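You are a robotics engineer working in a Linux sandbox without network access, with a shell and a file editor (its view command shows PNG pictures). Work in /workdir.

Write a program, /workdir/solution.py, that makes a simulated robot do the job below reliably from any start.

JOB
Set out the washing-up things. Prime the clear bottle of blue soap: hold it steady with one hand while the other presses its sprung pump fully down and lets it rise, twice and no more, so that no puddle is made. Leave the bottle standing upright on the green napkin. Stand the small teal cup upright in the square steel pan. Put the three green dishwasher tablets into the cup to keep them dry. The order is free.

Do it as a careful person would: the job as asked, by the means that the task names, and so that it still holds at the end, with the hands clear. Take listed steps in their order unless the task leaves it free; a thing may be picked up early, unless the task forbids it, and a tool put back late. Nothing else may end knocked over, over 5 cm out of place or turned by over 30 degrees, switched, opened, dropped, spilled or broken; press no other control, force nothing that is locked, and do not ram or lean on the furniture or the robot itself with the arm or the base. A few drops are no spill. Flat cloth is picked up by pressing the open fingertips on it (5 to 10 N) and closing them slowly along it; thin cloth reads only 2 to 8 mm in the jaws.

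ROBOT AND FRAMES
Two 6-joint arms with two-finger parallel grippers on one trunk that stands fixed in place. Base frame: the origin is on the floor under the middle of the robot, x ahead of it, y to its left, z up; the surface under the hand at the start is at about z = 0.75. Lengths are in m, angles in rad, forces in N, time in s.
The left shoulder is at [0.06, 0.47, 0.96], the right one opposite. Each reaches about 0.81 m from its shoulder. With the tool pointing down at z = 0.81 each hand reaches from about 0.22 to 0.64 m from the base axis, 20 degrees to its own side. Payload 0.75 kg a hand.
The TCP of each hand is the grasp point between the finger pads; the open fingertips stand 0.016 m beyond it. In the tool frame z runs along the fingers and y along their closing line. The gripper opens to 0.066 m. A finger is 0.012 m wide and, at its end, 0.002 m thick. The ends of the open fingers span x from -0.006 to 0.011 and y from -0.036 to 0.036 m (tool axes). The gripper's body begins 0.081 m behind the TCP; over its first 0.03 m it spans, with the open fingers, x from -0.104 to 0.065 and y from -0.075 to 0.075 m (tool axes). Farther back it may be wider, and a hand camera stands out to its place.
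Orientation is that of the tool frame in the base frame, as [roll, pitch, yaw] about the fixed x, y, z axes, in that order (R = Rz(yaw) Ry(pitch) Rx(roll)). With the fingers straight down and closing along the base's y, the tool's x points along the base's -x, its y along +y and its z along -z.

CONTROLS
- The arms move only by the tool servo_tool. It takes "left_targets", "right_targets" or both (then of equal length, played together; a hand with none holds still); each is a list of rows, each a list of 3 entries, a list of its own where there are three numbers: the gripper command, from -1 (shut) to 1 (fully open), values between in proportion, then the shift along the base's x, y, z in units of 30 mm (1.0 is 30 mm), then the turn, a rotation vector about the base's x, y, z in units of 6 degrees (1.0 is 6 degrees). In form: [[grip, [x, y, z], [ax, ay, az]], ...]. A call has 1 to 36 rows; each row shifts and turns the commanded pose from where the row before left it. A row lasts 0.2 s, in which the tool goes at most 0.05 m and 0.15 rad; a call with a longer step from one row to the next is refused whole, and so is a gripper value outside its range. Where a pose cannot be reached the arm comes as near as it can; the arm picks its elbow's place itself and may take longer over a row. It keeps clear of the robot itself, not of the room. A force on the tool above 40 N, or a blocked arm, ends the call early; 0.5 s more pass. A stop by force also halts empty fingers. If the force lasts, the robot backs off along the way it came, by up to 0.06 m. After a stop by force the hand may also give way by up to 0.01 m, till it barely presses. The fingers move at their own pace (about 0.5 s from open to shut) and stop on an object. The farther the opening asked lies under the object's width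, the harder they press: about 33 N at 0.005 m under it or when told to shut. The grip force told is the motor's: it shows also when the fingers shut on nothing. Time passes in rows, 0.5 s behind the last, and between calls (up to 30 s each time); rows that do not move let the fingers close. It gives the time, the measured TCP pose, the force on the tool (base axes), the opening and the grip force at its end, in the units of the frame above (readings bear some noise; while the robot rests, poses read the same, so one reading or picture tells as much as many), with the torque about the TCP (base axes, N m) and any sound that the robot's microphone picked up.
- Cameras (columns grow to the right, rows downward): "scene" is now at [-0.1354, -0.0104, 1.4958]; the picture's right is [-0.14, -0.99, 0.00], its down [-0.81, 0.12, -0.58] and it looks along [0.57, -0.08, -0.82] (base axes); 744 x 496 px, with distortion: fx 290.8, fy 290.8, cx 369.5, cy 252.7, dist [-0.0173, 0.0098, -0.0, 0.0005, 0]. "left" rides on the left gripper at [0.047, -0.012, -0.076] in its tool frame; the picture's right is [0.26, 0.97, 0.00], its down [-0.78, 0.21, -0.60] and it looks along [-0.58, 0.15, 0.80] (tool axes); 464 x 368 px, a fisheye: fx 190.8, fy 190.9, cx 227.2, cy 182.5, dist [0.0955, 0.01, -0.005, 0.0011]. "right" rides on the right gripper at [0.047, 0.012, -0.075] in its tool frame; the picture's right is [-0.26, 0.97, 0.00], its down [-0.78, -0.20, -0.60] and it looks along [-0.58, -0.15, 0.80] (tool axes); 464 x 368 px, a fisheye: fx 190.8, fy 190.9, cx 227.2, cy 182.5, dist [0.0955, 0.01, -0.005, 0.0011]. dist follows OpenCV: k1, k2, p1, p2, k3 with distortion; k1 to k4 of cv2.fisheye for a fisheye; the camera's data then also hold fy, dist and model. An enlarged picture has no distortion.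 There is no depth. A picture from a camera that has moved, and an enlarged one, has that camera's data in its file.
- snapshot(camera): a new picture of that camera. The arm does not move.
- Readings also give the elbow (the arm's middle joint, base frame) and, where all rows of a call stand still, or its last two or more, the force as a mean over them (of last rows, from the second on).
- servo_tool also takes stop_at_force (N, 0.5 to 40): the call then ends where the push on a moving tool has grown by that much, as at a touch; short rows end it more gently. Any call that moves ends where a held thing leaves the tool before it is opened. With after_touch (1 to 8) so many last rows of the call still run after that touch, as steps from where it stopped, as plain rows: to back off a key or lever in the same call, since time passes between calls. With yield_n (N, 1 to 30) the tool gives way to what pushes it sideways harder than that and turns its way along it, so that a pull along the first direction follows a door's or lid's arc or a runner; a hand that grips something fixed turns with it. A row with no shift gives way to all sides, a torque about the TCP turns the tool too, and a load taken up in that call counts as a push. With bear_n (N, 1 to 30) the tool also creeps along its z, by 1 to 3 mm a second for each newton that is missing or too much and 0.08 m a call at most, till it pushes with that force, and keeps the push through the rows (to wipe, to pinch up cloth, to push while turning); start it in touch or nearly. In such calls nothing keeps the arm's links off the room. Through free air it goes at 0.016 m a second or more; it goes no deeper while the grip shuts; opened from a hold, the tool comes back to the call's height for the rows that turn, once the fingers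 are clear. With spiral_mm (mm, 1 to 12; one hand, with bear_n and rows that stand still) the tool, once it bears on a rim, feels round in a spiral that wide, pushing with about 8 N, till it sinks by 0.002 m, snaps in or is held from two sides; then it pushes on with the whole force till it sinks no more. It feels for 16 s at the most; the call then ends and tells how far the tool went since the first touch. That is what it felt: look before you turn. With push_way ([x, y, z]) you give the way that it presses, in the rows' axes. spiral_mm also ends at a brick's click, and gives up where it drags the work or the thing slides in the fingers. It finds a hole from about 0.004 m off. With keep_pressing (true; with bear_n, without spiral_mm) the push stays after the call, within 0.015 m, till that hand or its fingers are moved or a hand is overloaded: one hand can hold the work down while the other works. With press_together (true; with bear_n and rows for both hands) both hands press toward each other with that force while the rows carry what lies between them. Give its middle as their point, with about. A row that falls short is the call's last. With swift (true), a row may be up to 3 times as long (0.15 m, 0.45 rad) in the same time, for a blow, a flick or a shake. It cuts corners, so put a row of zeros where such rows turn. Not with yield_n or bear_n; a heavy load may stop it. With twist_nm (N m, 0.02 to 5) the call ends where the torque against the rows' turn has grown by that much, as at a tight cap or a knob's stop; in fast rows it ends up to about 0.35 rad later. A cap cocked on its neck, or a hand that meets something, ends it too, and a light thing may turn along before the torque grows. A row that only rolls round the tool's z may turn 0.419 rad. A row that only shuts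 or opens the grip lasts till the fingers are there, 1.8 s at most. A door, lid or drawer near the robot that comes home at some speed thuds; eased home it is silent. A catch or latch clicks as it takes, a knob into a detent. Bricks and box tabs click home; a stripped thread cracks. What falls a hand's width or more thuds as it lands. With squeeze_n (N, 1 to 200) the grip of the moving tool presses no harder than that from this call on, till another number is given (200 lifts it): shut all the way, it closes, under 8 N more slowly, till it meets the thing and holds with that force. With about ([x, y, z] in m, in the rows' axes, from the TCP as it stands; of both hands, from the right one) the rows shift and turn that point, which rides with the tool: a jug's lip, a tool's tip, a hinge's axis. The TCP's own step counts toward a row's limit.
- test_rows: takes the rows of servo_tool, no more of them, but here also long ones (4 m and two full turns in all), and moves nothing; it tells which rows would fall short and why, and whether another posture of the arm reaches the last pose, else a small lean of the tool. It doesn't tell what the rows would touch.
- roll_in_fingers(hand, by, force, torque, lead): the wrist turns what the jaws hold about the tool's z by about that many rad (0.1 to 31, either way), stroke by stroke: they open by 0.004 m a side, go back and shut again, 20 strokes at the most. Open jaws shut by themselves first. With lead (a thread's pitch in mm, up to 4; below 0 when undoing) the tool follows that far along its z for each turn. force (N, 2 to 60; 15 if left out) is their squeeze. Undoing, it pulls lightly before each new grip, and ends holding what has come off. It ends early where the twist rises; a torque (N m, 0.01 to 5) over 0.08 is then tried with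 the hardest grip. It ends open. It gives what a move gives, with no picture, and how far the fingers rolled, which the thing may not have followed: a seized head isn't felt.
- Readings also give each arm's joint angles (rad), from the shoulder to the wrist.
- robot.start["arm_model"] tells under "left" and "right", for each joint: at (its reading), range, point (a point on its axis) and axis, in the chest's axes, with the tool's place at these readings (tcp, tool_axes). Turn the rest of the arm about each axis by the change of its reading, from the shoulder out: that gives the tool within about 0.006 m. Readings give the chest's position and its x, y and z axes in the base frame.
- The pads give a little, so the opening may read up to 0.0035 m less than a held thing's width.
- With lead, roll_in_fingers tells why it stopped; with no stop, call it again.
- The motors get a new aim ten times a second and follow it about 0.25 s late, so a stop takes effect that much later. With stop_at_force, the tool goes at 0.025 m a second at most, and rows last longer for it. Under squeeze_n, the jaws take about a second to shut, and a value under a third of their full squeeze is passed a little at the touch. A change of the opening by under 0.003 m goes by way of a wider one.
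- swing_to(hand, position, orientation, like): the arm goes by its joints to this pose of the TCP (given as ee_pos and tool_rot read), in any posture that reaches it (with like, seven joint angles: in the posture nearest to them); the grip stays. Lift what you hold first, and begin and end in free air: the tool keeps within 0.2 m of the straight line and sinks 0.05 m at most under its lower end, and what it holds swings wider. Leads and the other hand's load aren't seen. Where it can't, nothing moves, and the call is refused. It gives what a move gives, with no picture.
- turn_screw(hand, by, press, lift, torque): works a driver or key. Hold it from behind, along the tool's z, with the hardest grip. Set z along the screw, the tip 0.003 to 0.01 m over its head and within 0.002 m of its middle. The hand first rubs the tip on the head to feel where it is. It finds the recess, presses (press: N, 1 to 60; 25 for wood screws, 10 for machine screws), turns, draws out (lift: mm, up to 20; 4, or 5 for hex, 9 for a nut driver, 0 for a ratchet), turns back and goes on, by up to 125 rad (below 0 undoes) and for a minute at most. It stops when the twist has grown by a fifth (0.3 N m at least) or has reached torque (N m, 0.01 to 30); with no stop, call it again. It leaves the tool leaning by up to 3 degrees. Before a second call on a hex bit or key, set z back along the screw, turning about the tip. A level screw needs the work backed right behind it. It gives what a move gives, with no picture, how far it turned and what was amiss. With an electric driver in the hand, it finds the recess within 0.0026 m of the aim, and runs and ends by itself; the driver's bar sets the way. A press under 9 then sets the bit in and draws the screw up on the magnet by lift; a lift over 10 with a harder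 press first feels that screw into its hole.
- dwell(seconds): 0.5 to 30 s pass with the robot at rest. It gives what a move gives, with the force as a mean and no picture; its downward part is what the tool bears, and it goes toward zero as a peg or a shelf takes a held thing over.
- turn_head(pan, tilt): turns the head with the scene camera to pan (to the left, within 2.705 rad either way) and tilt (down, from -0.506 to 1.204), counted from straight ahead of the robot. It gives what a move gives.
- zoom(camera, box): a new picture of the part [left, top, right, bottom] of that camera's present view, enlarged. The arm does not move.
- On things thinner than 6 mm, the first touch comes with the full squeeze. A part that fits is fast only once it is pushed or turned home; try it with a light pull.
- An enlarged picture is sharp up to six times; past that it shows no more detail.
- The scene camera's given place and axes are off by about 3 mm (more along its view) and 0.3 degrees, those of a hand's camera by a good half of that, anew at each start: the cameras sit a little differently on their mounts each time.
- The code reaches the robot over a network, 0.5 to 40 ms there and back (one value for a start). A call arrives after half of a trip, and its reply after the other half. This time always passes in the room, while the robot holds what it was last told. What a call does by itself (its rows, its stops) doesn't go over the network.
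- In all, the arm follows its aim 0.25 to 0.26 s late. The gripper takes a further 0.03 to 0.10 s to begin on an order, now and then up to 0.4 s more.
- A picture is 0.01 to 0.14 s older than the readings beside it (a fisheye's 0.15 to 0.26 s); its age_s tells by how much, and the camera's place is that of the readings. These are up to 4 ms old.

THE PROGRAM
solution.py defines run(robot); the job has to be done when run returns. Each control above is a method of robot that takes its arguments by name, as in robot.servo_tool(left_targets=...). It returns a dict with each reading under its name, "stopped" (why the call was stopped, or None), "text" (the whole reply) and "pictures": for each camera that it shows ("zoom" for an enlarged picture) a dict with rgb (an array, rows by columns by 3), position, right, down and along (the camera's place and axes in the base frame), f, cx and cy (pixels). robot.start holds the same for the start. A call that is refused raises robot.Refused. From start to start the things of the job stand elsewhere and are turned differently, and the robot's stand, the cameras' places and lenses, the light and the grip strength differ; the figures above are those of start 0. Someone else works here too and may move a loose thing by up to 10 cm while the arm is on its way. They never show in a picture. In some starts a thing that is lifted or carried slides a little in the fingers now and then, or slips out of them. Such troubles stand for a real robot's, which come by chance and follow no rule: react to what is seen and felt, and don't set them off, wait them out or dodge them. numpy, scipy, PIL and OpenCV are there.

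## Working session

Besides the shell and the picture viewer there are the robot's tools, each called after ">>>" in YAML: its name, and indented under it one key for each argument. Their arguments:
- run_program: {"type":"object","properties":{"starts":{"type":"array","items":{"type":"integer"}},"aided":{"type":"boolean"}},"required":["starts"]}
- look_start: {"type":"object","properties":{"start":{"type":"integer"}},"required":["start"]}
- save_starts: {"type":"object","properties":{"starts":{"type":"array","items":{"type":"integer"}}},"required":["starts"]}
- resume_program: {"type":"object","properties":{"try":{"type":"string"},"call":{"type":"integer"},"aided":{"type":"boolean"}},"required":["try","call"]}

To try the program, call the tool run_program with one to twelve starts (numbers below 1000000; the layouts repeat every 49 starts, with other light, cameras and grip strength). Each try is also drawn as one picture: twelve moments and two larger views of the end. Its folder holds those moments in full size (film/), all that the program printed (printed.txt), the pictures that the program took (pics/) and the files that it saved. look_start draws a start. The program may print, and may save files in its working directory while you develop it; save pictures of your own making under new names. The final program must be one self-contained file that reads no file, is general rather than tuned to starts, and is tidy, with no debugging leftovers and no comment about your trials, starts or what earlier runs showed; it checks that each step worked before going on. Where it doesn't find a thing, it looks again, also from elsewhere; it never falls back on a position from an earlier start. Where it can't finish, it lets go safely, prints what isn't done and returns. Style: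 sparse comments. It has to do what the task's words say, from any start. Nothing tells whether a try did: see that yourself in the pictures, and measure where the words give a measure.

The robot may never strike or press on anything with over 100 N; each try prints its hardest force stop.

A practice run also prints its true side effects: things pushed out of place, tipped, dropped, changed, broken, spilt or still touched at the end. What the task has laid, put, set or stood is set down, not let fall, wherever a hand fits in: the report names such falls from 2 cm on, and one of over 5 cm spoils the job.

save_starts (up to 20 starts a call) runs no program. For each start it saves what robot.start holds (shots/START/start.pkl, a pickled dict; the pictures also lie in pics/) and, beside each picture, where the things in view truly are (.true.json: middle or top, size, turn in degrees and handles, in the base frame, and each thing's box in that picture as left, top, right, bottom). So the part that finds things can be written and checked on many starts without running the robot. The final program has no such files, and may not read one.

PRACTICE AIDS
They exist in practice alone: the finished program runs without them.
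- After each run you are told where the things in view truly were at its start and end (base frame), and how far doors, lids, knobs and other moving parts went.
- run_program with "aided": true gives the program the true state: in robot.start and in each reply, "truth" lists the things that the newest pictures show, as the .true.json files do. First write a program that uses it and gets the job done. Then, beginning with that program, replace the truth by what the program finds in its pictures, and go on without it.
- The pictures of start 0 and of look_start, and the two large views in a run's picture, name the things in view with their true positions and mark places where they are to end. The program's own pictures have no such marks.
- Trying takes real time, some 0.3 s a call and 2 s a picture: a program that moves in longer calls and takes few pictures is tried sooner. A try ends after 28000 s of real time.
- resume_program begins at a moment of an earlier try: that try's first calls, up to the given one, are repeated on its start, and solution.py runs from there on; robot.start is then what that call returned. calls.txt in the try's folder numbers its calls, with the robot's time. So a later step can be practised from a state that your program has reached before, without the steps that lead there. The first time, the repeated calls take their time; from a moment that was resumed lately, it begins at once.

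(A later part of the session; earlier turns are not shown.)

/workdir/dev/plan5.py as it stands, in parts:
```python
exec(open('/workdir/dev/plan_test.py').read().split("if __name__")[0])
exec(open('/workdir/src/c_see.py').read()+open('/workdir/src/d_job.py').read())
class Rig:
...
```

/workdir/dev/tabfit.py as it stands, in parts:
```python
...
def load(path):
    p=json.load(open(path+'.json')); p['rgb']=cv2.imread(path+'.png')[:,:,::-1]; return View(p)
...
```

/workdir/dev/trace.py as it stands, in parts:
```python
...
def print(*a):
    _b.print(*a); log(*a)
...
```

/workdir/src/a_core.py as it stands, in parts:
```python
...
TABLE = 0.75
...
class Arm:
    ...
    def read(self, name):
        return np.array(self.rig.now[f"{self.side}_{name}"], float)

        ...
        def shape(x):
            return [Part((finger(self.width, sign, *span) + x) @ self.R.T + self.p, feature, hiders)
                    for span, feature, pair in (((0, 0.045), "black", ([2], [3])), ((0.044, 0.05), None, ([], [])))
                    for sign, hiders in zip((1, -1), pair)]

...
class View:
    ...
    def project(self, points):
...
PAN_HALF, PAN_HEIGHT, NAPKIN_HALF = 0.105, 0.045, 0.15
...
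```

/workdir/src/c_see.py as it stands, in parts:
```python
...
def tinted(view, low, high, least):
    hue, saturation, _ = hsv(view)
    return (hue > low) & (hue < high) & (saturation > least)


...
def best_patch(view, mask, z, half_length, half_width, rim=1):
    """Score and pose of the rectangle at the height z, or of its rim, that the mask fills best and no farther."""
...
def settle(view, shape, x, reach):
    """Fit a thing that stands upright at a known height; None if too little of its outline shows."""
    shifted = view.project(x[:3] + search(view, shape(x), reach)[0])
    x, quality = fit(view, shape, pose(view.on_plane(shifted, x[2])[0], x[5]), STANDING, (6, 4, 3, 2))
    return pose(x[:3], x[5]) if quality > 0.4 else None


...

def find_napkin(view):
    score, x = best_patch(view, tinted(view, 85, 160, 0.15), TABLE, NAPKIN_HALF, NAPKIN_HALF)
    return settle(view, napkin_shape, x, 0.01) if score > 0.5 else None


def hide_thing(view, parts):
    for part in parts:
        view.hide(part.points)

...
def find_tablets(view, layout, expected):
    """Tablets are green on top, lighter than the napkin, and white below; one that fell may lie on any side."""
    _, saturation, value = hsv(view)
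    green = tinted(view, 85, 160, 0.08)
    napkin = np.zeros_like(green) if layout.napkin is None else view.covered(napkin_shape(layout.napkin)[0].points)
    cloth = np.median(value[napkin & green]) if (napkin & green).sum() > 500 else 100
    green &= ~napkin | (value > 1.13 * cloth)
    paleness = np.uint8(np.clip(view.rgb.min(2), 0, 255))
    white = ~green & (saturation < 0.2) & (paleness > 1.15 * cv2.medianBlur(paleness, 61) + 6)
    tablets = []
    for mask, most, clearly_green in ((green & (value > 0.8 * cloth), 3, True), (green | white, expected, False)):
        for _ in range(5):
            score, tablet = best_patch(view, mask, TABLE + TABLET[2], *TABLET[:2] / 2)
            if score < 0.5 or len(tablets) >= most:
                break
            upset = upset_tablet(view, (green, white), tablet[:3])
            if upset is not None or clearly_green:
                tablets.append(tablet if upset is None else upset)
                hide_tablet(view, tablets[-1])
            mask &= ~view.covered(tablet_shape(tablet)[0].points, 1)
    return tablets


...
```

```bash
cd /workdir; for s in 3059 3066; do echo == $s; grep -E "SURVEY|CARRY|PRIME|FETCH|SLIDE|Looking|STOP|HIGHF|SOUND|Done|Not done" runs/057_start$s/trace.txt | cut -c1-240 | head -34; done; grep -h SLIDE runs/057*/trace.txt | awk '{print $2}' | sort -n | tr '\n' ' '
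```

```text
== 3059
SURVEY s001 {'bot': '486 -36 182', 'cup': '405 251 -0', 'pan': '554 140 0', 'nap': '524 -261 8'} ['392 24 168 h16', '364 138 88 h16', '336 66 32 h16'] [([405.1, -290.1], 42)] gap 39.6
CARRY t=3 call 5 the bottle right lift 0.025 to [397.9 -86.2] turn 96
  SLIDE -3.5 c24 z 951.0 w 37.8 | 
  SLIDE -3.3 c27 z 954.9 w 37.8 | 
  SLIDE -3.0 c30 z 949.9 w 37.8 | 
  SLIDE -3.0 c31 z 949.9 w 37.8 | 
SURVEY s011 {'bot': '383 -70 281', 'cup': '405 251 -0', 'pan': '554 140 0', 'nap': '524 -261 8'} ['392 24 168 h16', '336 66 32 h16', '364 138 84 h16'] [([405.1, -290.1], 42)] gap 20.0
CARRY t=48 call 41 the bottle right lift 0.025 to [398.1 -86.4] turn -3
  SLIDE -5.4 c57 z 947.9 w 37.4 | 
  SLIDE -5.1 c59 z 948.6 w 37.4 | 
  SLIDE -5.1 c61 z 950.0 w 37.4 | 
  SLIDE -5.3 c62 z 950.0 w 37.4 | 
SURVEY s020 {'bot': '399 -88 277', 'cup': '405 251 -0', 'pan': '554 140 0', 'nap': '524 -261 8'} ['392 24 168 h16', '336 66 32 h16', '364 138 80 h16'] [([405.1, -290.1], 42)] gap 0.3
PRIME t=82 call 71 
SURVEY s028 {'bot': '400 -88 278', 'cup': '405 251 -0', 'pan': '554 140 0', 'nap': '524 -261 8'} ['392 24 168 h16', '336 66 32 h16', '364 138 84 h16'] [([405.1, -290.1], 42)] gap 0.3
CARRY t=132 call 121 the bottle right lift 0.025 to [ 524.2 -261.4] turn 2
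  SLIDE -5.1 c137 z 949.9 w 37.6 | 
  SLIDE -4.1 c139 z 953.9 w 37.6 | 
  SLIDE -3.6 c141 z 953.1 w 37.6 | 
  SLIDE -3.7 c142 z 953.1 w 37.6 | 
SURVEY s037 {'bot': '517 -241 287', 'cup': '405 251 -0', 'pan': '554 140 0', 'nap': None} ['390 24 172 h16', '364 138 80 h16', '334 64 32 h16'] [] 
SURVEY s038 {'bot': '531 -210 291', 'cup': '400 290 -0', 'pan': '555 185 3', 'nap': None} ['342 90 40 h16', '400 54 176 h16', '368 168 92 h16'] [] 
SURVEY s039 {'bot': '501 -241 134', 'cup': '399 238 -0', 'pan': '546 125 -1', 'nap': None} ['330 58 32 h16', '384 18 164 h16', '360 130 84 h16'] [] 
FETCH t=184 call 156 
SURVEY s049 {'bot': '517 -241 287', 'cup': '403 254 -0', 'pan': '554 140 0', 'nap': None} ['390 24 172 h16', '334 64 32 h16', '660 -364 96 h16'] [] 
SURVEY s050 {'bot': '532 -205 291', 'cup': '398 305 0', 'pan': '555 190 3', 'nap': None} ['342 94 40 h16', '400 58 176 h16', '424 -134 16 h16'] [] 
SURVEY s051 {'bot': '500 -243 134', 'cup': '397 240 0', 'pan': '546 125 -1', 'nap': None} ['330 58 32 h16', '384 16 168 h16', '636 -350 108 h16'] [] 
FETCH t=224 call 195 
SURVEY s061 {'bot': '517 -241 287', 'cup': '403 254 -0', 'pan': '554 140 0', 'nap': None} ['390 24 172 h16', '660 -364 96 h16', '698 486 0 h16'] [] 
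SURVEY s062 {'bot': '532 -207 291', 'cup': '398 304 0', 'pan': '555 188 3', 'nap': None} ['400 56 176 h16', '424 -136 16 h16', '664 -132 92 h16'] [] 
SURVEY s063 {'bot': '500 -245 133', 'cup': '398 238 -0', 'pan': '546 122 -1', 'nap': None} ['384 14 168 h16', '636 -352 108 h16', '650 426 100 h16'] [] 
FETCH t=266 call 236 
SURVEY s073 {'bot': '517 -241 287', 'cup': '403 254 -0', 'pan': '554 140 0', 'nap': None} ['660 -364 96 h16', '698 486 0 h16', '628 -204 84 h16'] [] 
SURVEY s074 {'bot': '531 -205 291', 'cup': '398 304 -0', 'pan': '555 190 3', 'nap': None} ['424 -132 12 h16', '648 -84 12 h16', '660 -126 100 h16'] [] 
== 3066
SURVEY s001 {'bot': '485 30 73', 'cup': '455 314 -0', 'pan': '603 201 0', 'nap': '572 -200 8'} ['300 72 92 h16', '402 60 52 h16', '396 190 16 h16'] [([453.3, -227.9], 41)] gap 50.4
CARRY t=3 call 5 the bottle right lift 0.025 to [ 369.1 -127.6] turn -65
  SLIDE -4.6 c22 z 952.4 w 37.7 | 
  SLIDE -4.2 c26 z 954.0 w 37.7 | 
  SLIDE -3.9 c28 z 958.4 w 37.7 | 
  SLIDE -4.3 c29 z 958.4 w 37.7 | 
SURVEY s010 {'bot': '372 -135 8', 'cup': '455 314 -0', 'pan': '603 201 -0', 'nap': '572 -200 8'} ['402 60 52 h16', '300 72 92 h16', '396 190 16 h16'] [([450.3, -228.1], 40)] gap 0.3
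PRIME t=47 call 39 
SURVEY s019 {'bot': '372 -136 8', 'cup': '455 314 -0', 'pan': '603 201 -0', 'nap': '572 -200 8'} ['300 72 92 h16', '396 190 16 h16', '402 60 52 h16'] [([450.3, -228.1], 40)] gap 0.5
CARRY t=105 call 96 the bottle right lift 0.025 to [ 572.2 -200. ] turn -8
  SLIDE -5.1 c111 z 950.5 w 37.7 | 
  SLIDE -4.9 c114 z 952.3 w 37.7 | 
  SLIDE -5.1 c116 z 952.5 w 37.7 | 
  SLIDE -4.7 c117 z 952.5 w 37.7 | 
SURVEY s028 {'bot': '567 -188 135', 'cup': '455 314 -0', 'pan': '603 201 -0', 'nap': None} ['402 58 52 h16', '394 190 16 h16', '300 72 88 h16'] [] 
SURVEY s029 {'bot': '572 -170 157', 'cup': '456 353 -0', 'pan': '361 292 1', 'nap': '581 -179 7'} ['304 90 88 h16', '406 80 60 h16', '398 214 16 h16'] [] gap -179.7
FETCH t=151 call 129 
SURVEY s039 {'bot': '567 -188 135', 'cup': '456 314 -0', 'pan': '603 201 -0', 'nap': None} ['400 58 60 h16', '394 190 16 h16', '706 -304 92 h16'] [] 
SURVEY s040 {'bot': '573 -169 157', 'cup': '456 353 -0', 'pan': '361 293 1', 'nap': '581 -178 7'} ['408 80 60 h16', '398 216 16 h16'] [] gap -179.6
FETCH t=187 call 164 
SURVEY s050 {'bot': '567 -188 135', 'cup': '457 314 -0', 'pan': '603 201 -0', 'nap': None} ['400 58 60 h16', '706 -304 92 h16', '670 488 24 h16'] [] 
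SURVEY s051 {'bot': '576 -162 158', 'cup': None, 'pan': '360 299 2', 'nap': '584 -171 7'} ['408 86 60 h16'] [] gap -179.2
FETCH t=224 call 200 
SURVEY s061 {'bot': '567 -188 135', 'cup': '452 312 -0', 'pan': '603 201 -0', 'nap': None} ['706 -304 92 h16', '670 486 12 h16', '616 486 0 h16'] [] 
SURVEY s062 {'bot': '573 -169 157', 'cup': '454 351 -0', 'pan': '360 292 1', 'nap': '582 -177 7'} [] [] gap -179.3
FETCH t=261 call 238 
Looking again: the tablet is not where it was.
SURVEY s066 {'bot': '567 -188 135', 'cup': '452 312 -0', 'pan': '603 201 -0', 'nap': None} ['706 -304 92 h16', '666 486 28 h16', '616 486 0 h16'] [] 
SURVEY s067 {'bot': '573 -169 157', 'cup': '457 351 -0', 'pan': '362 293 1', 'nap': '581 -177 7'} [] [] gap -179.5
FETCH t=283 call 251 
Looking again: the tablet is not where it was.
SURVEY s071 {'bot': '567 -188 135', 'cup': '452 312 -0', 'pan': '603 201 -0', 'nap': None} ['706 -304 92 h16', '670 488 28 h16', '616 486 176 h16'] [] 
SURVEY s072 {'bot': '572 -170 157', 'cup': '453 350 -0', 'pan': '358 292 1', 'nap': '580 -179 7'} [] [] gap -179.2
FETCH t=304 call 264 
-8.3 -6.5 -6.5 -6.4 -6.3 -6.3 -6.1 -6.1 -5.8 -5.7 -5.7 -5.7 -5.7 -5.6 -5.6 -5.6 -5.6 -5.5 -5.4 -5.3 -5.3 -5.3 -5.2 -5.1 -5.1 -5.1 -5.1 -5.1 -5.1 -5.1 -5.1 -5.1 -5.0 -5.0 -4.9 -4.8 -4.7 -4.6 -4.6 -4.5 -4.5 -4.4 -4.4 -4.3 -4.3 -4.2 -4.2 -4.2 -4.2 -4.1 -4.1 -4.1 -4.1 -4.0 -4.0 -4.0 -4.0 -4.0 -3.9 -3.9 -3.9 -3.8 -3.8 -3.8 -3.8 -3.7 -3.7 -3.7 -3.6 -3.6 -3.5 -3.4 -3.4 -3.3 -3.3 -3.1 -3.1 -3.0 -3.0 -3.0 -2.9 -2.4 -2.3 -1.5 -1.2 -1.2 -1.0 -0.8 -0.8 -0.5 -0.4 nan nan nan 0.7 0.7 0.7 
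```

View /workdir/runs/057_start3059/film.png

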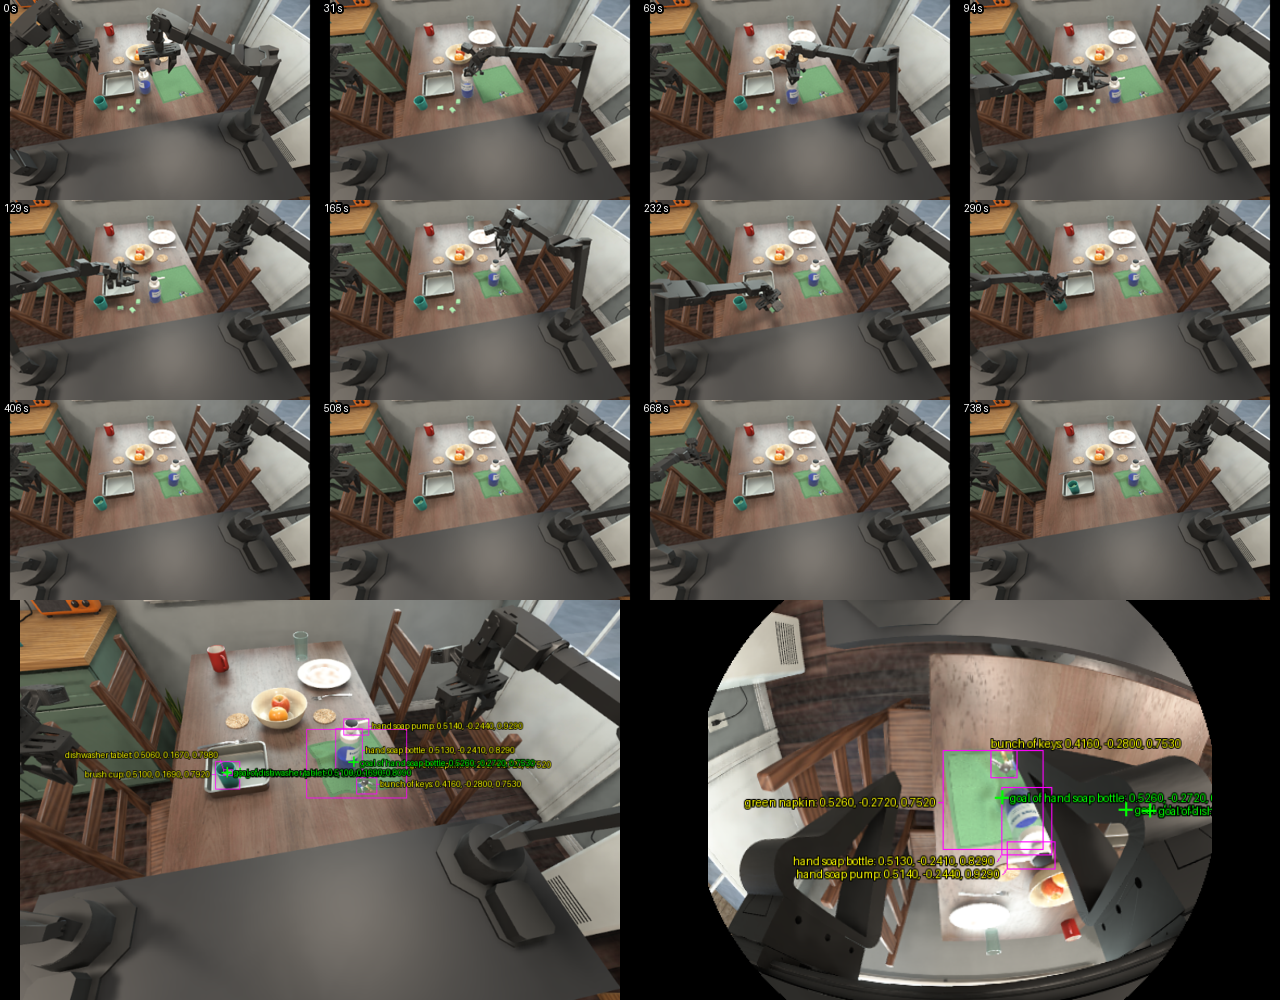

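View /workdir/runs/057_start3066/film.png

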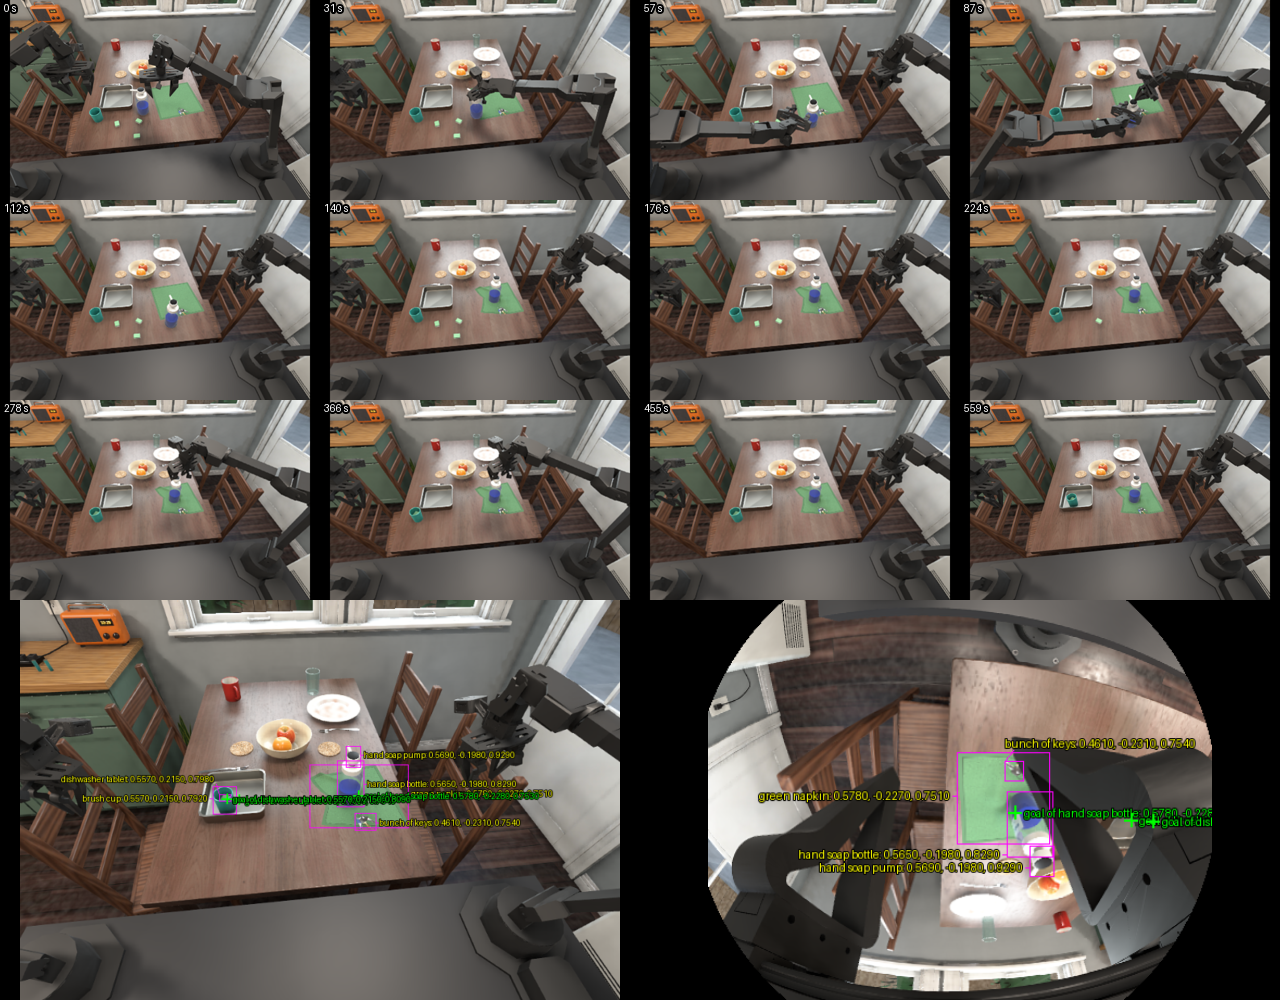

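```bash
cd /workdir; ls dev; python - <<'E'
import pickle, cv2, numpy as np
ims=[]
for f in ['runs/057_start3059/s073.pkl','runs/057_start3066/s061.pkl']:
    p,_=pickle.load(open(f,'rb')); ims.append(np.asarray(p['rgb'])[:,:,::-1]); print(ims[-1].shape)
w=min(i.shape[1] for i in ims)
cv2.imwrite('dev/v.png',np.vstack([i[:,:w] for i in ims]))
E
grep -A12 "SLIDE -4.7 c117" runs/057_start3066/trace.txt | cut -c1-200; sed -n 112,128p runs/057_start3066/calls.txt
```

```text
an1.py
brief.sh
build.sh
cache0.pkl
cache1.pkl
colstat.py
dbg.py
e1.py
e10.py
e11.py
e12.py
e13.py
e14.py
e15.py
e16.py
e17.py
e18.py
e19.py
e2.py
e20.py
e21.py
e3.py
e4.py
e5.py
e6.py
e7.py
e8.py
e9.py
f0.txt
f1.txt
far.py
far2.py
geo.py
geo2.py
geo3.py
geo4.py
lib0.py
lock.py
m0.png
m12.png
m24.png
m36.png
mont.py
mount_test.py
nap.py
p0.txt
p0_old.txt
p1.txt
p1_old.txt
pan_fit.py
plan2.py
plan3.py
plan4.py
plan5.py
plan_test.py
pnp.py
resume.py
see_all.py
see_low.py
see_show.py
see_test.py
show.py
summ.py
surv.py
t1.py
t10.py
t11.py
t12.py
t6.py
t7.py
t8.py
t9.py
tab_cache.py
tab_show.py
tab_test.py
tabfit.py
tabfit2.py
trace.py
truth_survey.py
v.png
v1.png
vis0.py
(500, 744, 3)
(500, 744, 3)
  SLIDE -4.7 c117 z 952.5 w 37.7 | 
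 r press[2.0, 2.6] c119 p [ 569.3 -203.   929. ] w 37.7 g 22.1 F [1.8 4.1 5.9] | 
 r jaws[0.06] c120 p [ 569.2 -202.1  928.7] w 59.8 g 0.1 F [-2.1 -1.5 -2.3] | 
 r rise[0.008] c122 p [ 567.7 -205.7  936.5] w 59.8 g 0.2 F [-7.7 -4.9 -5.9] | 
 r go c123 off [ 1.5 -1.2 -4.7] w 59.8 | 
 r go c124 off [ 0.9  2.7 -0.7] w 59.8 | 
SURVEY s028 {'bot': '567 -188 135', 'cup': '455 314 -0', 'pan': '603 201 -0', 'nap': None} ['402 58 52 h16', '394 190 16 h16', '300 72 88 h16'] [] 
   truth 
SURVEY s029 {'bot': '572 -170 157', 'cup': '456 353 -0', 'pan': '361 292 1', 'nap': '581 -179 7'} ['304 90 88 h16', '406 80 60 h16', '398 214 16 h16'] [] gap -179.7
   truth 
FETCH t=151 call 129 
 l jaws[0.044] c130 p [ 279.7  400.7 1097.9] w 43.9 g 0.1 F [0.6 0.6 2.5] | 
 l go c132 off [ 0.3 -0.9  1.1] w 43.9 | 
112 124.5 s servo_tool
113 125.3 s servo_tool
114 125.3 s zoom
115 127.9 s servo_tool
116 127.9 s zoom
117 128.2 s zoom
118 129.4 s servo_tool
119 132.5 s servo_tool
120 133.9 s servo_tool
121 135.0 s servo_tool
122 136.2 s servo_tool
123 137.3 s servo_tool
124 138.4 s servo_tool
125 140.2 s swing_to
126 140.3 s zoom
127 145.3 s swing_to
128 145.3 s zoom
```

View /workdir/dev/v.png

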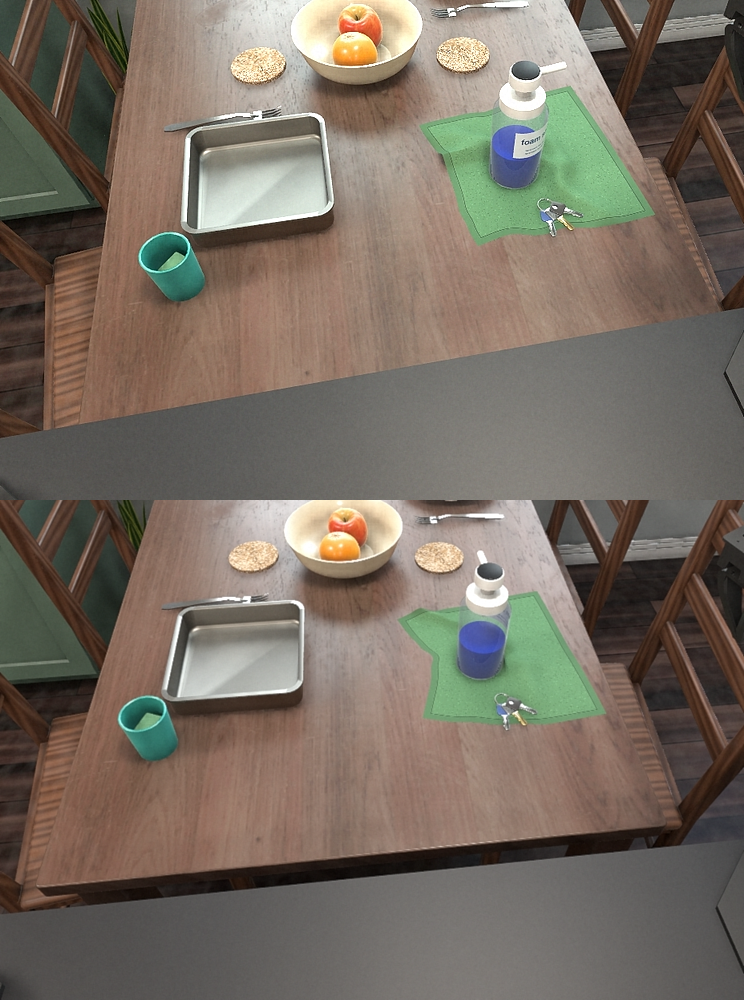

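```bash
cd /workdir; ls -lt dev/*.py | head -32 | awk '{print $8, $9}' | tr '\n' ' '; echo; for f in dev/nap.py dev/e19.py dev/e20.py dev/e21.py; do echo "=== $f"; cat $f | cut -c1-190; done
```

```text
05:18 dev/trace.py 04:43 dev/lock.py 04:36 dev/tabfit2.py 04:24 dev/far.py 04:22 dev/far2.py 04:03 dev/mount_test.py 03:41 dev/e21.py 03:41 dev/t12.py 03:11 dev/e20.py 03:11 dev/t11.py 03:04 dev/e19.py 02:43 dev/t10.py 02:41 dev/t9.py 02:22 dev/resume.py 02:12 dev/tab_test.py 02:09 dev/tab_cache.py 02:09 dev/tab_show.py 01:54 dev/see_show.py 01:51 dev/t8.py 00:38 dev/t7.py 00:10 dev/plan5.py 00:06 dev/e18.py 23:59 dev/e17.py 21:51 dev/t6.py 21:29 dev/plan_test.py 21:29 dev/see_test.py 21:29 dev/see_low.py 21:29 dev/see_all.py 21:28 dev/truth_survey.py 21:19 dev/pan_fit.py 21:14 dev/colstat.py 21:12 dev/surv.py 
=== dev/nap.py
import pickle,glob,sys,numpy as np
for r in sys.argv[1:]:
  for d in sorted(glob.glob(f'/workdir/runs/{r}*')):
    print(d); last=None
    for f in sorted(glob.glob(d+'/s*.pkl'))[:7]:
        p,t=pickle.load(open(f,'rb'))
        n=[k for k in t if k['name']=='green napkin'][0]; b=[k for k in t if k['name']=='hand soap bottle'][0]
        print(f[-8:],n['centre'],n['lies_open'],n['top_z'],[c[:2] for c in n['own_corners']],b['centre'],b['yaw'])
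=== dev/e19.py

np.set_printoptions(precision=1,suppress=True)
class R2(Rig):
    def __init__(s, robot):
        s.robot=robot; s.start=robot.start; s.now=dict(robot.start); s.left,s.right=Arm(s,'left'),Arm(s,'right')
def tr(rig):
    return ['bot %s z%.1f t%s y%s'%(np.round(np.array(t['centre'][:2])*1e3),t['foot_top_z'][0]*1e3,t.get('tilt'),t.get('turn', t.get('yaw'))) for t in rig.now.get('truth',[]) if t['name']=='
def run(robot):
    rig=R2(robot)
    print([t for t in rig.now.get('truth',[]) if t['name']=='hand soap bottle'])
    for i in range(12):
        rig.call('snapshot',camera='scene'); print(i,'%.1f'%rig.now['time'],tr(rig)); rig.call('dwell',seconds=0.5)
=== dev/e20.py

np.set_printoptions(precision=1,suppress=True)
class R2(Rig):
    def __init__(s, robot):
        s.robot=robot; s.start=robot.start; s.now=dict(robot.start); s.left,s.right=Arm(s,'left'),Arm(s,'right')
def tr(rig):
    return ' '.join(['bot %s t%s y%s'%(np.round(np.array(t['centre'][:2])*1e3),t.get('tilt'),t.get('yaw')) for t in rig.now.get('truth',[]) if t['name']=='hand soap bottle']+
      ['nap %s %s'%(np.round(np.array(t['centre'][:2])*1e3),t['lies_open']) for t in rig.now.get('truth',[]) if t['name']=='green napkin'])
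def watch(rig,n,tag):
    last=None
    for i in range(n):
        rig.call('dwell',seconds=0.5); rig.call('snapshot',camera='scene'); s=tr(rig)
        if s!=last: print(tag,'%.1f'%rig.now['time'],s)
        last=s
def run(robot):
    rig=R2(robot); a=rig.right; a.opening=0
    watch(rig,7,'held')
    a.jaws(0.06)
    watch(rig,6,'open')
=== dev/e21.py

np.set_printoptions(precision=1,suppress=True)
class R2(Rig):
    def __init__(s, robot):
        s.robot=robot; s.start=robot.start; s.now=dict(robot.start); s.left,s.right=Arm(s,'left'),Arm(s,'right')
def state(rig):
    T={t['name']:t for t in rig.now.get('truth',[])}
    if 'hand soap bottle' not in T or 'green napkin' not in T:
        rig.call('snapshot',camera='scene'); T={t['name']:t for t in rig.now.get('truth',[])}
    return T['hand soap bottle'],T['green napkin']
def run(robot):
    rig=R2(robot); a=rig.right; a.opening=0; rng=np.random.default_rng(SEED)
    rig.call('dwell',seconds=0.5); b,n=state(rig); R=a.R
    A=about(2,8*DEG); mid=np.array(n['centre']); out=open('pops.txt','w'); last=[n]
    def mark(tag):
        b,n=state(rig); d=max(np.abs(np.array(n['own_corners'])-last[0]['own_corners']).max(),norm(np.array(n['centre'])-last[0]['centre'])); last[0]=n
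        if d>0.0025: out.write(' [%s %.0f o%.2f]'%(tag,d*1e3,n['lies_open']))
    for k in range(COUNT):
        b,n=state(rig); off=at_height(a.p-b['centre'],0); zt=a.p[2]-(b['foot_top_z'][0]-0.75)
        while True:
            d=PLACE(rng,k); p=at_height(np.array(n['centre'])+A@d,zt)+off
            if stretch('right',p,R)<0.565 and norm(d[:2]-[-0.122,-0.003])>0.08: break
        a.go(p+0.02*UP,R,step=0.02); a.move(p+0.008*UP,R,step=0.01); mark('go'); a.press(2,2.0); mark('press'); a.jaws(0.06); mark('open')
        b0,n0=state(rig); rig.call('dwell',seconds=2.8); mark('WAIT'); b1,n1=state(rig)
        jump=np.array(b1['centre'])-b0['centre']
        u=(np.array(b0['centre'])-n0['centre'])@A*1e3
        out.write(' (%.0f,%.0f)j%.0f;'%(u[0],u[1],norm(jump)*1e3)); out.flush()
        if b1['tilt']>5 or n1['lies_open']<0.8 or norm(jump)>0.03: break
        if norm(jump)>0.003:
            a.jaws(0.06); p=a.p; a.rise(0.045); a.go(p+at_height(jump,0.045),R); a.go(p+at_height(jump,0.002),R,step=0.008)
        a.jaws(0.0); mark('shut')
        if a.width<0.03: break
        a.rise(0.02); mark('lift')
    out.close(); print(open('pops.txt').read())
```

```bash
cd /workdir; for f in runs/*/pops.txt; do echo $f; cat $f; echo; done | cut -c1-900; cat dev/t12.py | cut -c1-200
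```

```text
runs/041_start1007/pops.txt
0 -1 72 jump 0 nap 0 open 1.00 top 3 tilt 0
1 -51 73 jump 0 nap 0 open 0.98 top 19 tilt 0
2 -25 -11 jump 0 nap 0 open 0.98 top 20 tilt 0
3 45 -10 jump 0 nap 0 open 0.98 top 20 tilt 0
4 6 -77 jump 0 nap 0 open 0.98 top 20 tilt 0
5 31 11 jump 0 nap 0 open 0.98 top 20 tilt 0
6 -27 54 jump 1 nap 0 open 0.94 top 16 tilt 0
7 -31 3 jump 0 nap 0 open 0.88 top 16 tilt 0

runs/042_start1007/pops.txt
 (2,4)j0; (-1,6)j0; (1,-0)j0; (4,-3)j0; (7,-7)j0; (1,-4)j0; [press 12 o1.00] (-5,9)j0; (3,1)j0; (-2,-1)j0; (-3,-3)j0; [shut 8 o0.94] (6,-3)j0; [shut 29 o0.84] (-3,7)j0;
runs/043_start1045/pops.txt
 (-1,-3)j0; (8,-4)j0; [press 5 o1.00] (11,7)j0; [shut 14 o0.93] (-1,-7)j0; (-0,-2)j0; [WAIT 13 o0.88] (3,-6)j15; (-1,8)j0;
runs/044_start1045/pops.txt
 [held3 5 j2 o1.00] [open 49 j16 o0.85]
import glob,re,numpy as np
POP='024_202 025_256 033_312 033_331 034_272 034_331 035_349 037_1013 037_1045'.split()
rows=[]
for f in sorted(glob.glob('/workdir/runs/0[23]*/trace.txt')):
    L=open(f).read().splitlines(); name=f[14:-10].replace('start','')
    idx=[i for i,l in enumerate(L) if l.startswith('CARRY') and 'the bottle' in l]
    pr=[i for i,l in enumerate(L) if l.startswith('PRIME')]
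    if not idx or not pr or idx[-1]<pr[-1]: continue
    T='\n'.join(L[idx[-1]:])
    fin=re.search(r'FINAL bot err \[(.*?)\] q \S+ pitch (\d+)',T); g=lambda k: re.search(r'\w %s.*? p \[(.*?)\] w (\S+) g (\S+) F \[(.*?)\]'%k,T)
    p=g(r'press\['); o=g(r'jaws\[0.06\] c\d+ p \[ ?[456]'.split(' p ')[0]) ; s=g(r'jaws\[0.0\]')
    o=re.search(r'press\[.*\n.*jaws\[0.06\].*? p \[(.*?)\] w (\S+) g (\S+) F \[(.*?)\]',T)
    to=re.search(r'to \[(.*?)\] turn (\S+)',L[idx[-1]])
    if not (fin and p and o): continue
    v=lambda m,i: np.array(m.group(i).split(),float)
    rows.append((name in POP,'%-9s to %s zerr %4.1f pitch %s zgrip %.1f zpress %.1f dopen %s F %s g %s'%(name,np.round(v(to,1),-1),v(fin,1)[2],fin.group(2),v(s,1)[2],v(p,1)[2],np.round(v(o,1)-v(p,1),1
for pop,r in sorted(rows,key=lambda r:not r[0]): print('POP' if pop else '   ',re.sub(' +',' ',r))
```

```bash
cd /workdir; cp -r src dev/src_ctx8_before; python - <<'E'
import re
s=open('src/c_see.py').read()
old='''def find_napkin(view):
    score, x = best_patch(view, tinted(view, 85, 160, 0.15), TABLE, NAPKIN_HALF, NAPKIN_HALF)
    return settle(view, napkin_shape, x, 0.01) if score > 0.5 else None
'''
new='''def find_napkin(view):
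    """A rucked napkin has no square outline; the square that covers it best stands for it."""
    score, x = best_patch(view, tinted(view, 85, 160, 0.15), TABLE, NAPKIN_HALF, NAPKIN_HALF)
    if score < 0.4:
        return None
    exact = settle(view, napkin_shape, x, 0.01)
    return x if exact is None else exact
'''
assert old in s
open('src/c_see.py','w').write(s.replace(old,new))
E
cat > dev/see_cmp.py <<'E'
import sys, glob, pickle, numpy as np
from multiprocessing import Pool
def load(d):
    g={}; exec(''.join(open(f'{d}/{n}.py').read() for n in ('a_core','b_plan','c_see')),g); return g
A,B=load('/workdir/dev/src_ctx8_before'),load('/workdir/src')
def one(f):
    p,_=pickle.load(open(f,'rb')); out=[]
    for g in (A,B):
        v=g['View'](p); L=g['read_layout'](v,int(sys.argv[2]) if len(sys.argv)>2 else 0)
        out.append((None if L.napkin is None else np.round(L.napkin[[0,1,5]]*[1e3,1e3,57.3]).astype(int).tolist(), sorted(np.round(t[:2]*1e3).astype(int).tolist() for t in L.tablets), len(L.clutter)))
    return f[14:], p['position'][2]>1.3, out
if __name__=='__main__':
    fs=sorted(f for pat in sys.argv[1].split(',') for f in glob.glob(f'/workdir/runs/{pat}'))
    n=0
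    with Pool(6) as P:
        for f,scene,(a,b) in P.imap(one,fs):
            n+=1
            if a!=b: print(f,'S' if scene else 'H',a,'->',b)
    print(n,'pictures')
E
nproc; time python dev/see_cmp.py '057_start3059/s0[3-8]*.pkl,057_start3066/s0[2-6]*.pkl'
```

```text
2
057_start3059/s037.pkl S (None, [[334, 64], [364, 138], [390, 24]], 0) -> ([524, -264, 8], [[336, 66], [364, 138], [392, 24]], 0)
057_start3059/s038.pkl H (None, [[346, 90], [372, 168], [404, 54]], 0) -> ([560, -234, 8], [[346, 90], [372, 168], [404, 54]], 0)
057_start3059/s039.pkl H (None, [[332, 56], [362, 128], [386, 16]], 0) -> ([510, -274, 0], [[332, 56], [362, 128], [386, 16]], 0)
057_start3059/s049.pkl S (None, [[334, 64], [390, 24], [660, -364]], 0) -> ([524, -264, 8], [[336, 66], [392, 24]], 0)
057_start3059/s050.pkl H (None, [[346, 94], [404, 58], [428, -132]], 0) -> ([560, -226, 8], [[346, 94], [404, 58], [686, -306]], 0)
057_start3059/s051.pkl H (None, [[332, 56], [384, 16], [636, -348]], 0) -> ([522, -276, 0], [[332, 56], [384, 16]], 2)
057_start3059/s061.pkl S (None, [[390, 24], [660, -364], [698, 486]], 0) -> ([524, -264, 8], [[392, 24]], 0)
057_start3059/s062.pkl H (None, [[404, 58], [428, -134], [668, -130]], 0) -> ([560, -228, 8], [[404, 58], [626, -320], [686, -310]], 0)
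057_start3059/s063.pkl H (None, [[384, 14], [636, -350], [650, 424]], 0) -> ([522, -280, 0], [[384, 14]], 2)
057_start3059/s073.pkl S (None, [[628, -204], [660, -364], [698, 486]], 0) -> ([532, -268, 4], [], 0)
057_start3059/s074.pkl H (None, [[428, -132], [654, -86], [666, -126]], 0) -> ([560, -230, 8], [[482, -324], [624, -318], [686, -306]], 0)
057_start3059/s075.pkl H (None, [[492, -150], [636, -342], [644, 418]], 0) -> ([522, -272, 0], [], 2)
057_start3059/s085.pkl S (None, [[628, -204], [660, -364], [698, 486]], 0) -> ([532, -268, 4], [], 0)
057_start3059/s086.pkl H (None, [[428, -136], [654, -86], [664, -128]], 0) -> ([560, -234, 8], [[626, -324], [684, -312]], 0)
057_start3059/s087.pkl H (None, [[638, -362], [702, 446], [758, 480]], 0) -> ([520, -286, 0], [], 2)
057_start3066/s028.pkl S (None, [[300, 72], [394, 190], [402, 58]], 0) -> ([584, -216, 0], [[300, 72], [396, 190], [402, 58]], 2)
057_start3066/s029.pkl H (None, [[304, 88], [398, 212], [406, 78]], 0) -> ([592, -192, 0], [[304, 88], [398, 212], [406, 78]], 2)
057_start3066/s039.pkl S (None, [[394, 190], [400, 58], [706, -304]], 0) -> ([584, -216, 0], [[396, 190], [402, 58]], 2)
057_start3066/s050.pkl S (None, [[400, 58], [670, 488], [706, -304]], 0) -> ([584, -216, 0], [[400, 58]], 2)
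057_start3066/s061.pkl S (None, [[616, 486], [670, 486], [706, -304]], 0) -> ([584, -216, 0], [], 2)
057_start3066/s066.pkl S (None, [[616, 486], [666, 486], [706, -304]], 0) -> ([584, -216, 0], [], 2)
25 pictures
real	1m30.716s
user	2m55.541s
sys	0m2.816s
```

```bash
cd /workdir; cat > dev/t13.py <<'E'
import sys,pickle,numpy as np,cv2
g={}; exec(''.join(open(f'/workdir/src/{n}.py').read() for n in ('a_core','b_plan','c_see')),g)
ims=[]
for f in sys.argv[1:]:
    p,_=pickle.load(open('/workdir/runs/'+f,'rb')); v=g['View'](p); L=g['read_layout'](v,0)
    im=np.ascontiguousarray(np.clip(v.rgb,0,255)[:,:,::-1]).astype(np.uint8)
    for parts in [g['tablet_shape'](t) for t in L.tablets]+([g['napkin_shape'](L.napkin)] if L.napkin is not None else []):
        cv2.polylines(im,[cv2.convexHull(v.project(parts[0].points).astype(np.int32))],True,(0,0,255),1)
    ims.append(cv2.resize(im,(700,int(700*im.shape[0]/im.shape[1]))))
h=max(i.shape[0] for i in ims)
cv2.imwrite('/workdir/dev/v.png',np.hstack([np.pad(i,((0,h-len(i)),(0,0),(0,0))) for i in ims]))
E
python dev/t13.py 057_start3059/s074.pkl 057_start3059/s075.pkl
```

```text
(no output)
```

View /workdir/dev/v.png

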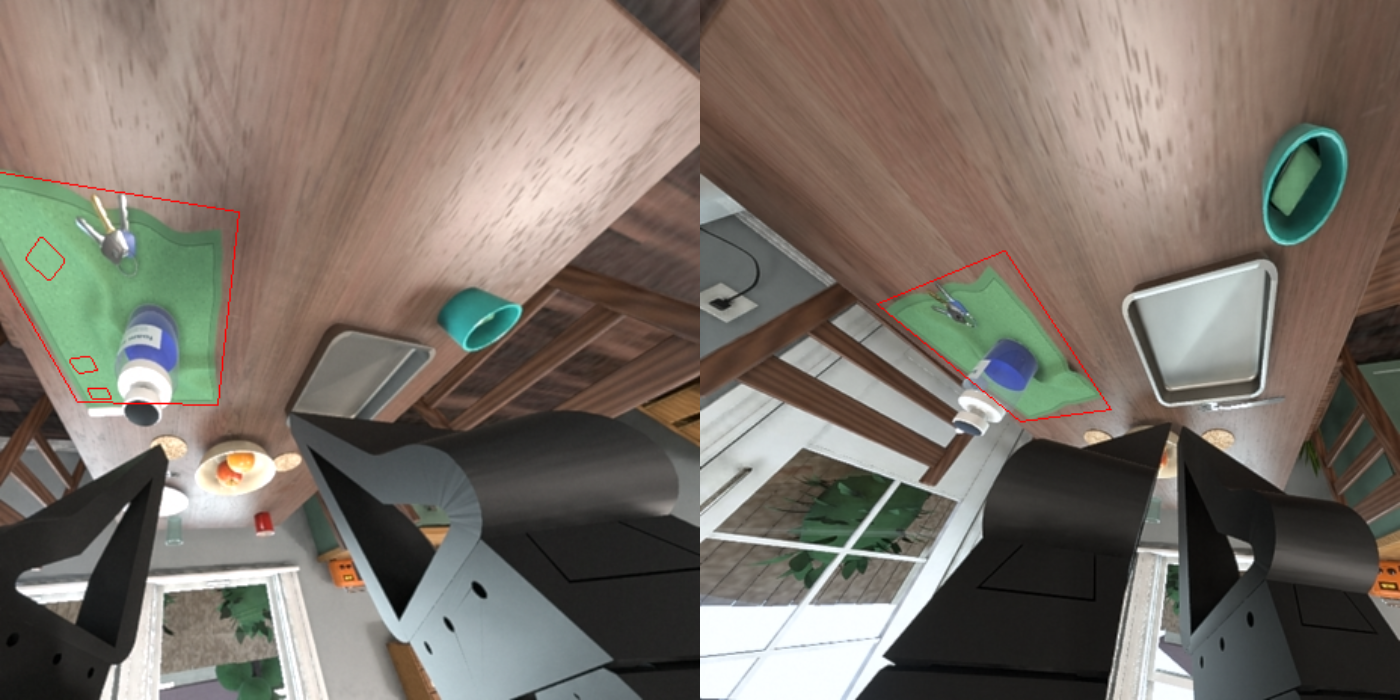

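```bash
cd /workdir; python - <<'E'
s=open('src/c_see.py').read()
old='''    green &= ~napkin | (value > 1.13 * cloth)
'''
new='''    lit_cloth = cv2.medianBlur(np.uint8(np.where(napkin & green, np.clip(value, cloth, 255), cloth)), 61)
    green &= ~napkin | (value > 1.13 * lit_cloth)
'''
assert old in s
open('src/c_see.py','w').write(s.replace(old,new))
E
time python dev/see_cmp.py '057_start3059/s0[5-7]*.pkl' | cut -d'>' -f2-
python - <<'E'
import glob,pickle,numpy as np
n=0
for f in sorted(glob.glob('/workdir/runs/*/s[0-9]*.pkl')):
    try: p,t=pickle.load(open(f,'rb'))
    except Exception: continue
    n+=1
    nap=[k for k in t if k['name']=='green napkin']
    if not nap: continue
    c=np.array(nap[0]['centre'][:2]); a=np.radians(8); R=np.array([[np.cos(a),-np.sin(a)],[np.sin(a),np.cos(a)]])
    on=[k['centre'] for k in t if k['name']=='dishwasher tablet' and np.abs((np.array(k['centre'][:2])-c)@R).max()<0.165]
    if on: print(f[14:],on)
print(n)
E
grep -l "SURVEY" runs/*/trace.txt | while read f; do grep SURVEY $f | grep -oE "'[0-9]+ -(0?[7-9][0-9]|[1-3][0-9][0-9]) [0-9]+ h[0-9]+'" | sort -u | sed "s|^|$f |"; done | grep -v 057_ | head -20
```

```text
 ([560, -226, 8], [[346, 94], [404, 58], [686, -306]], 0)
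 ([522, -276, 0], [[332, 56], [384, 16], [610, -290]], 3)
 ([524, -264, 8], [[392, 24]], 0)
 ([560, -228, 8], [[404, 58], [640, -320], [684, -310]], 0)
 ([522, -280, 0], [[384, 14]], 2)
 ([532, -268, 4], [], 0)
 ([560, -230, 8], [[642, -318], [686, -306]], 0)
 ([522, -272, 0], [], 2)
8 pictures
793
real	0m28.691s
user	0m55.264s
sys	0m1.124s
```

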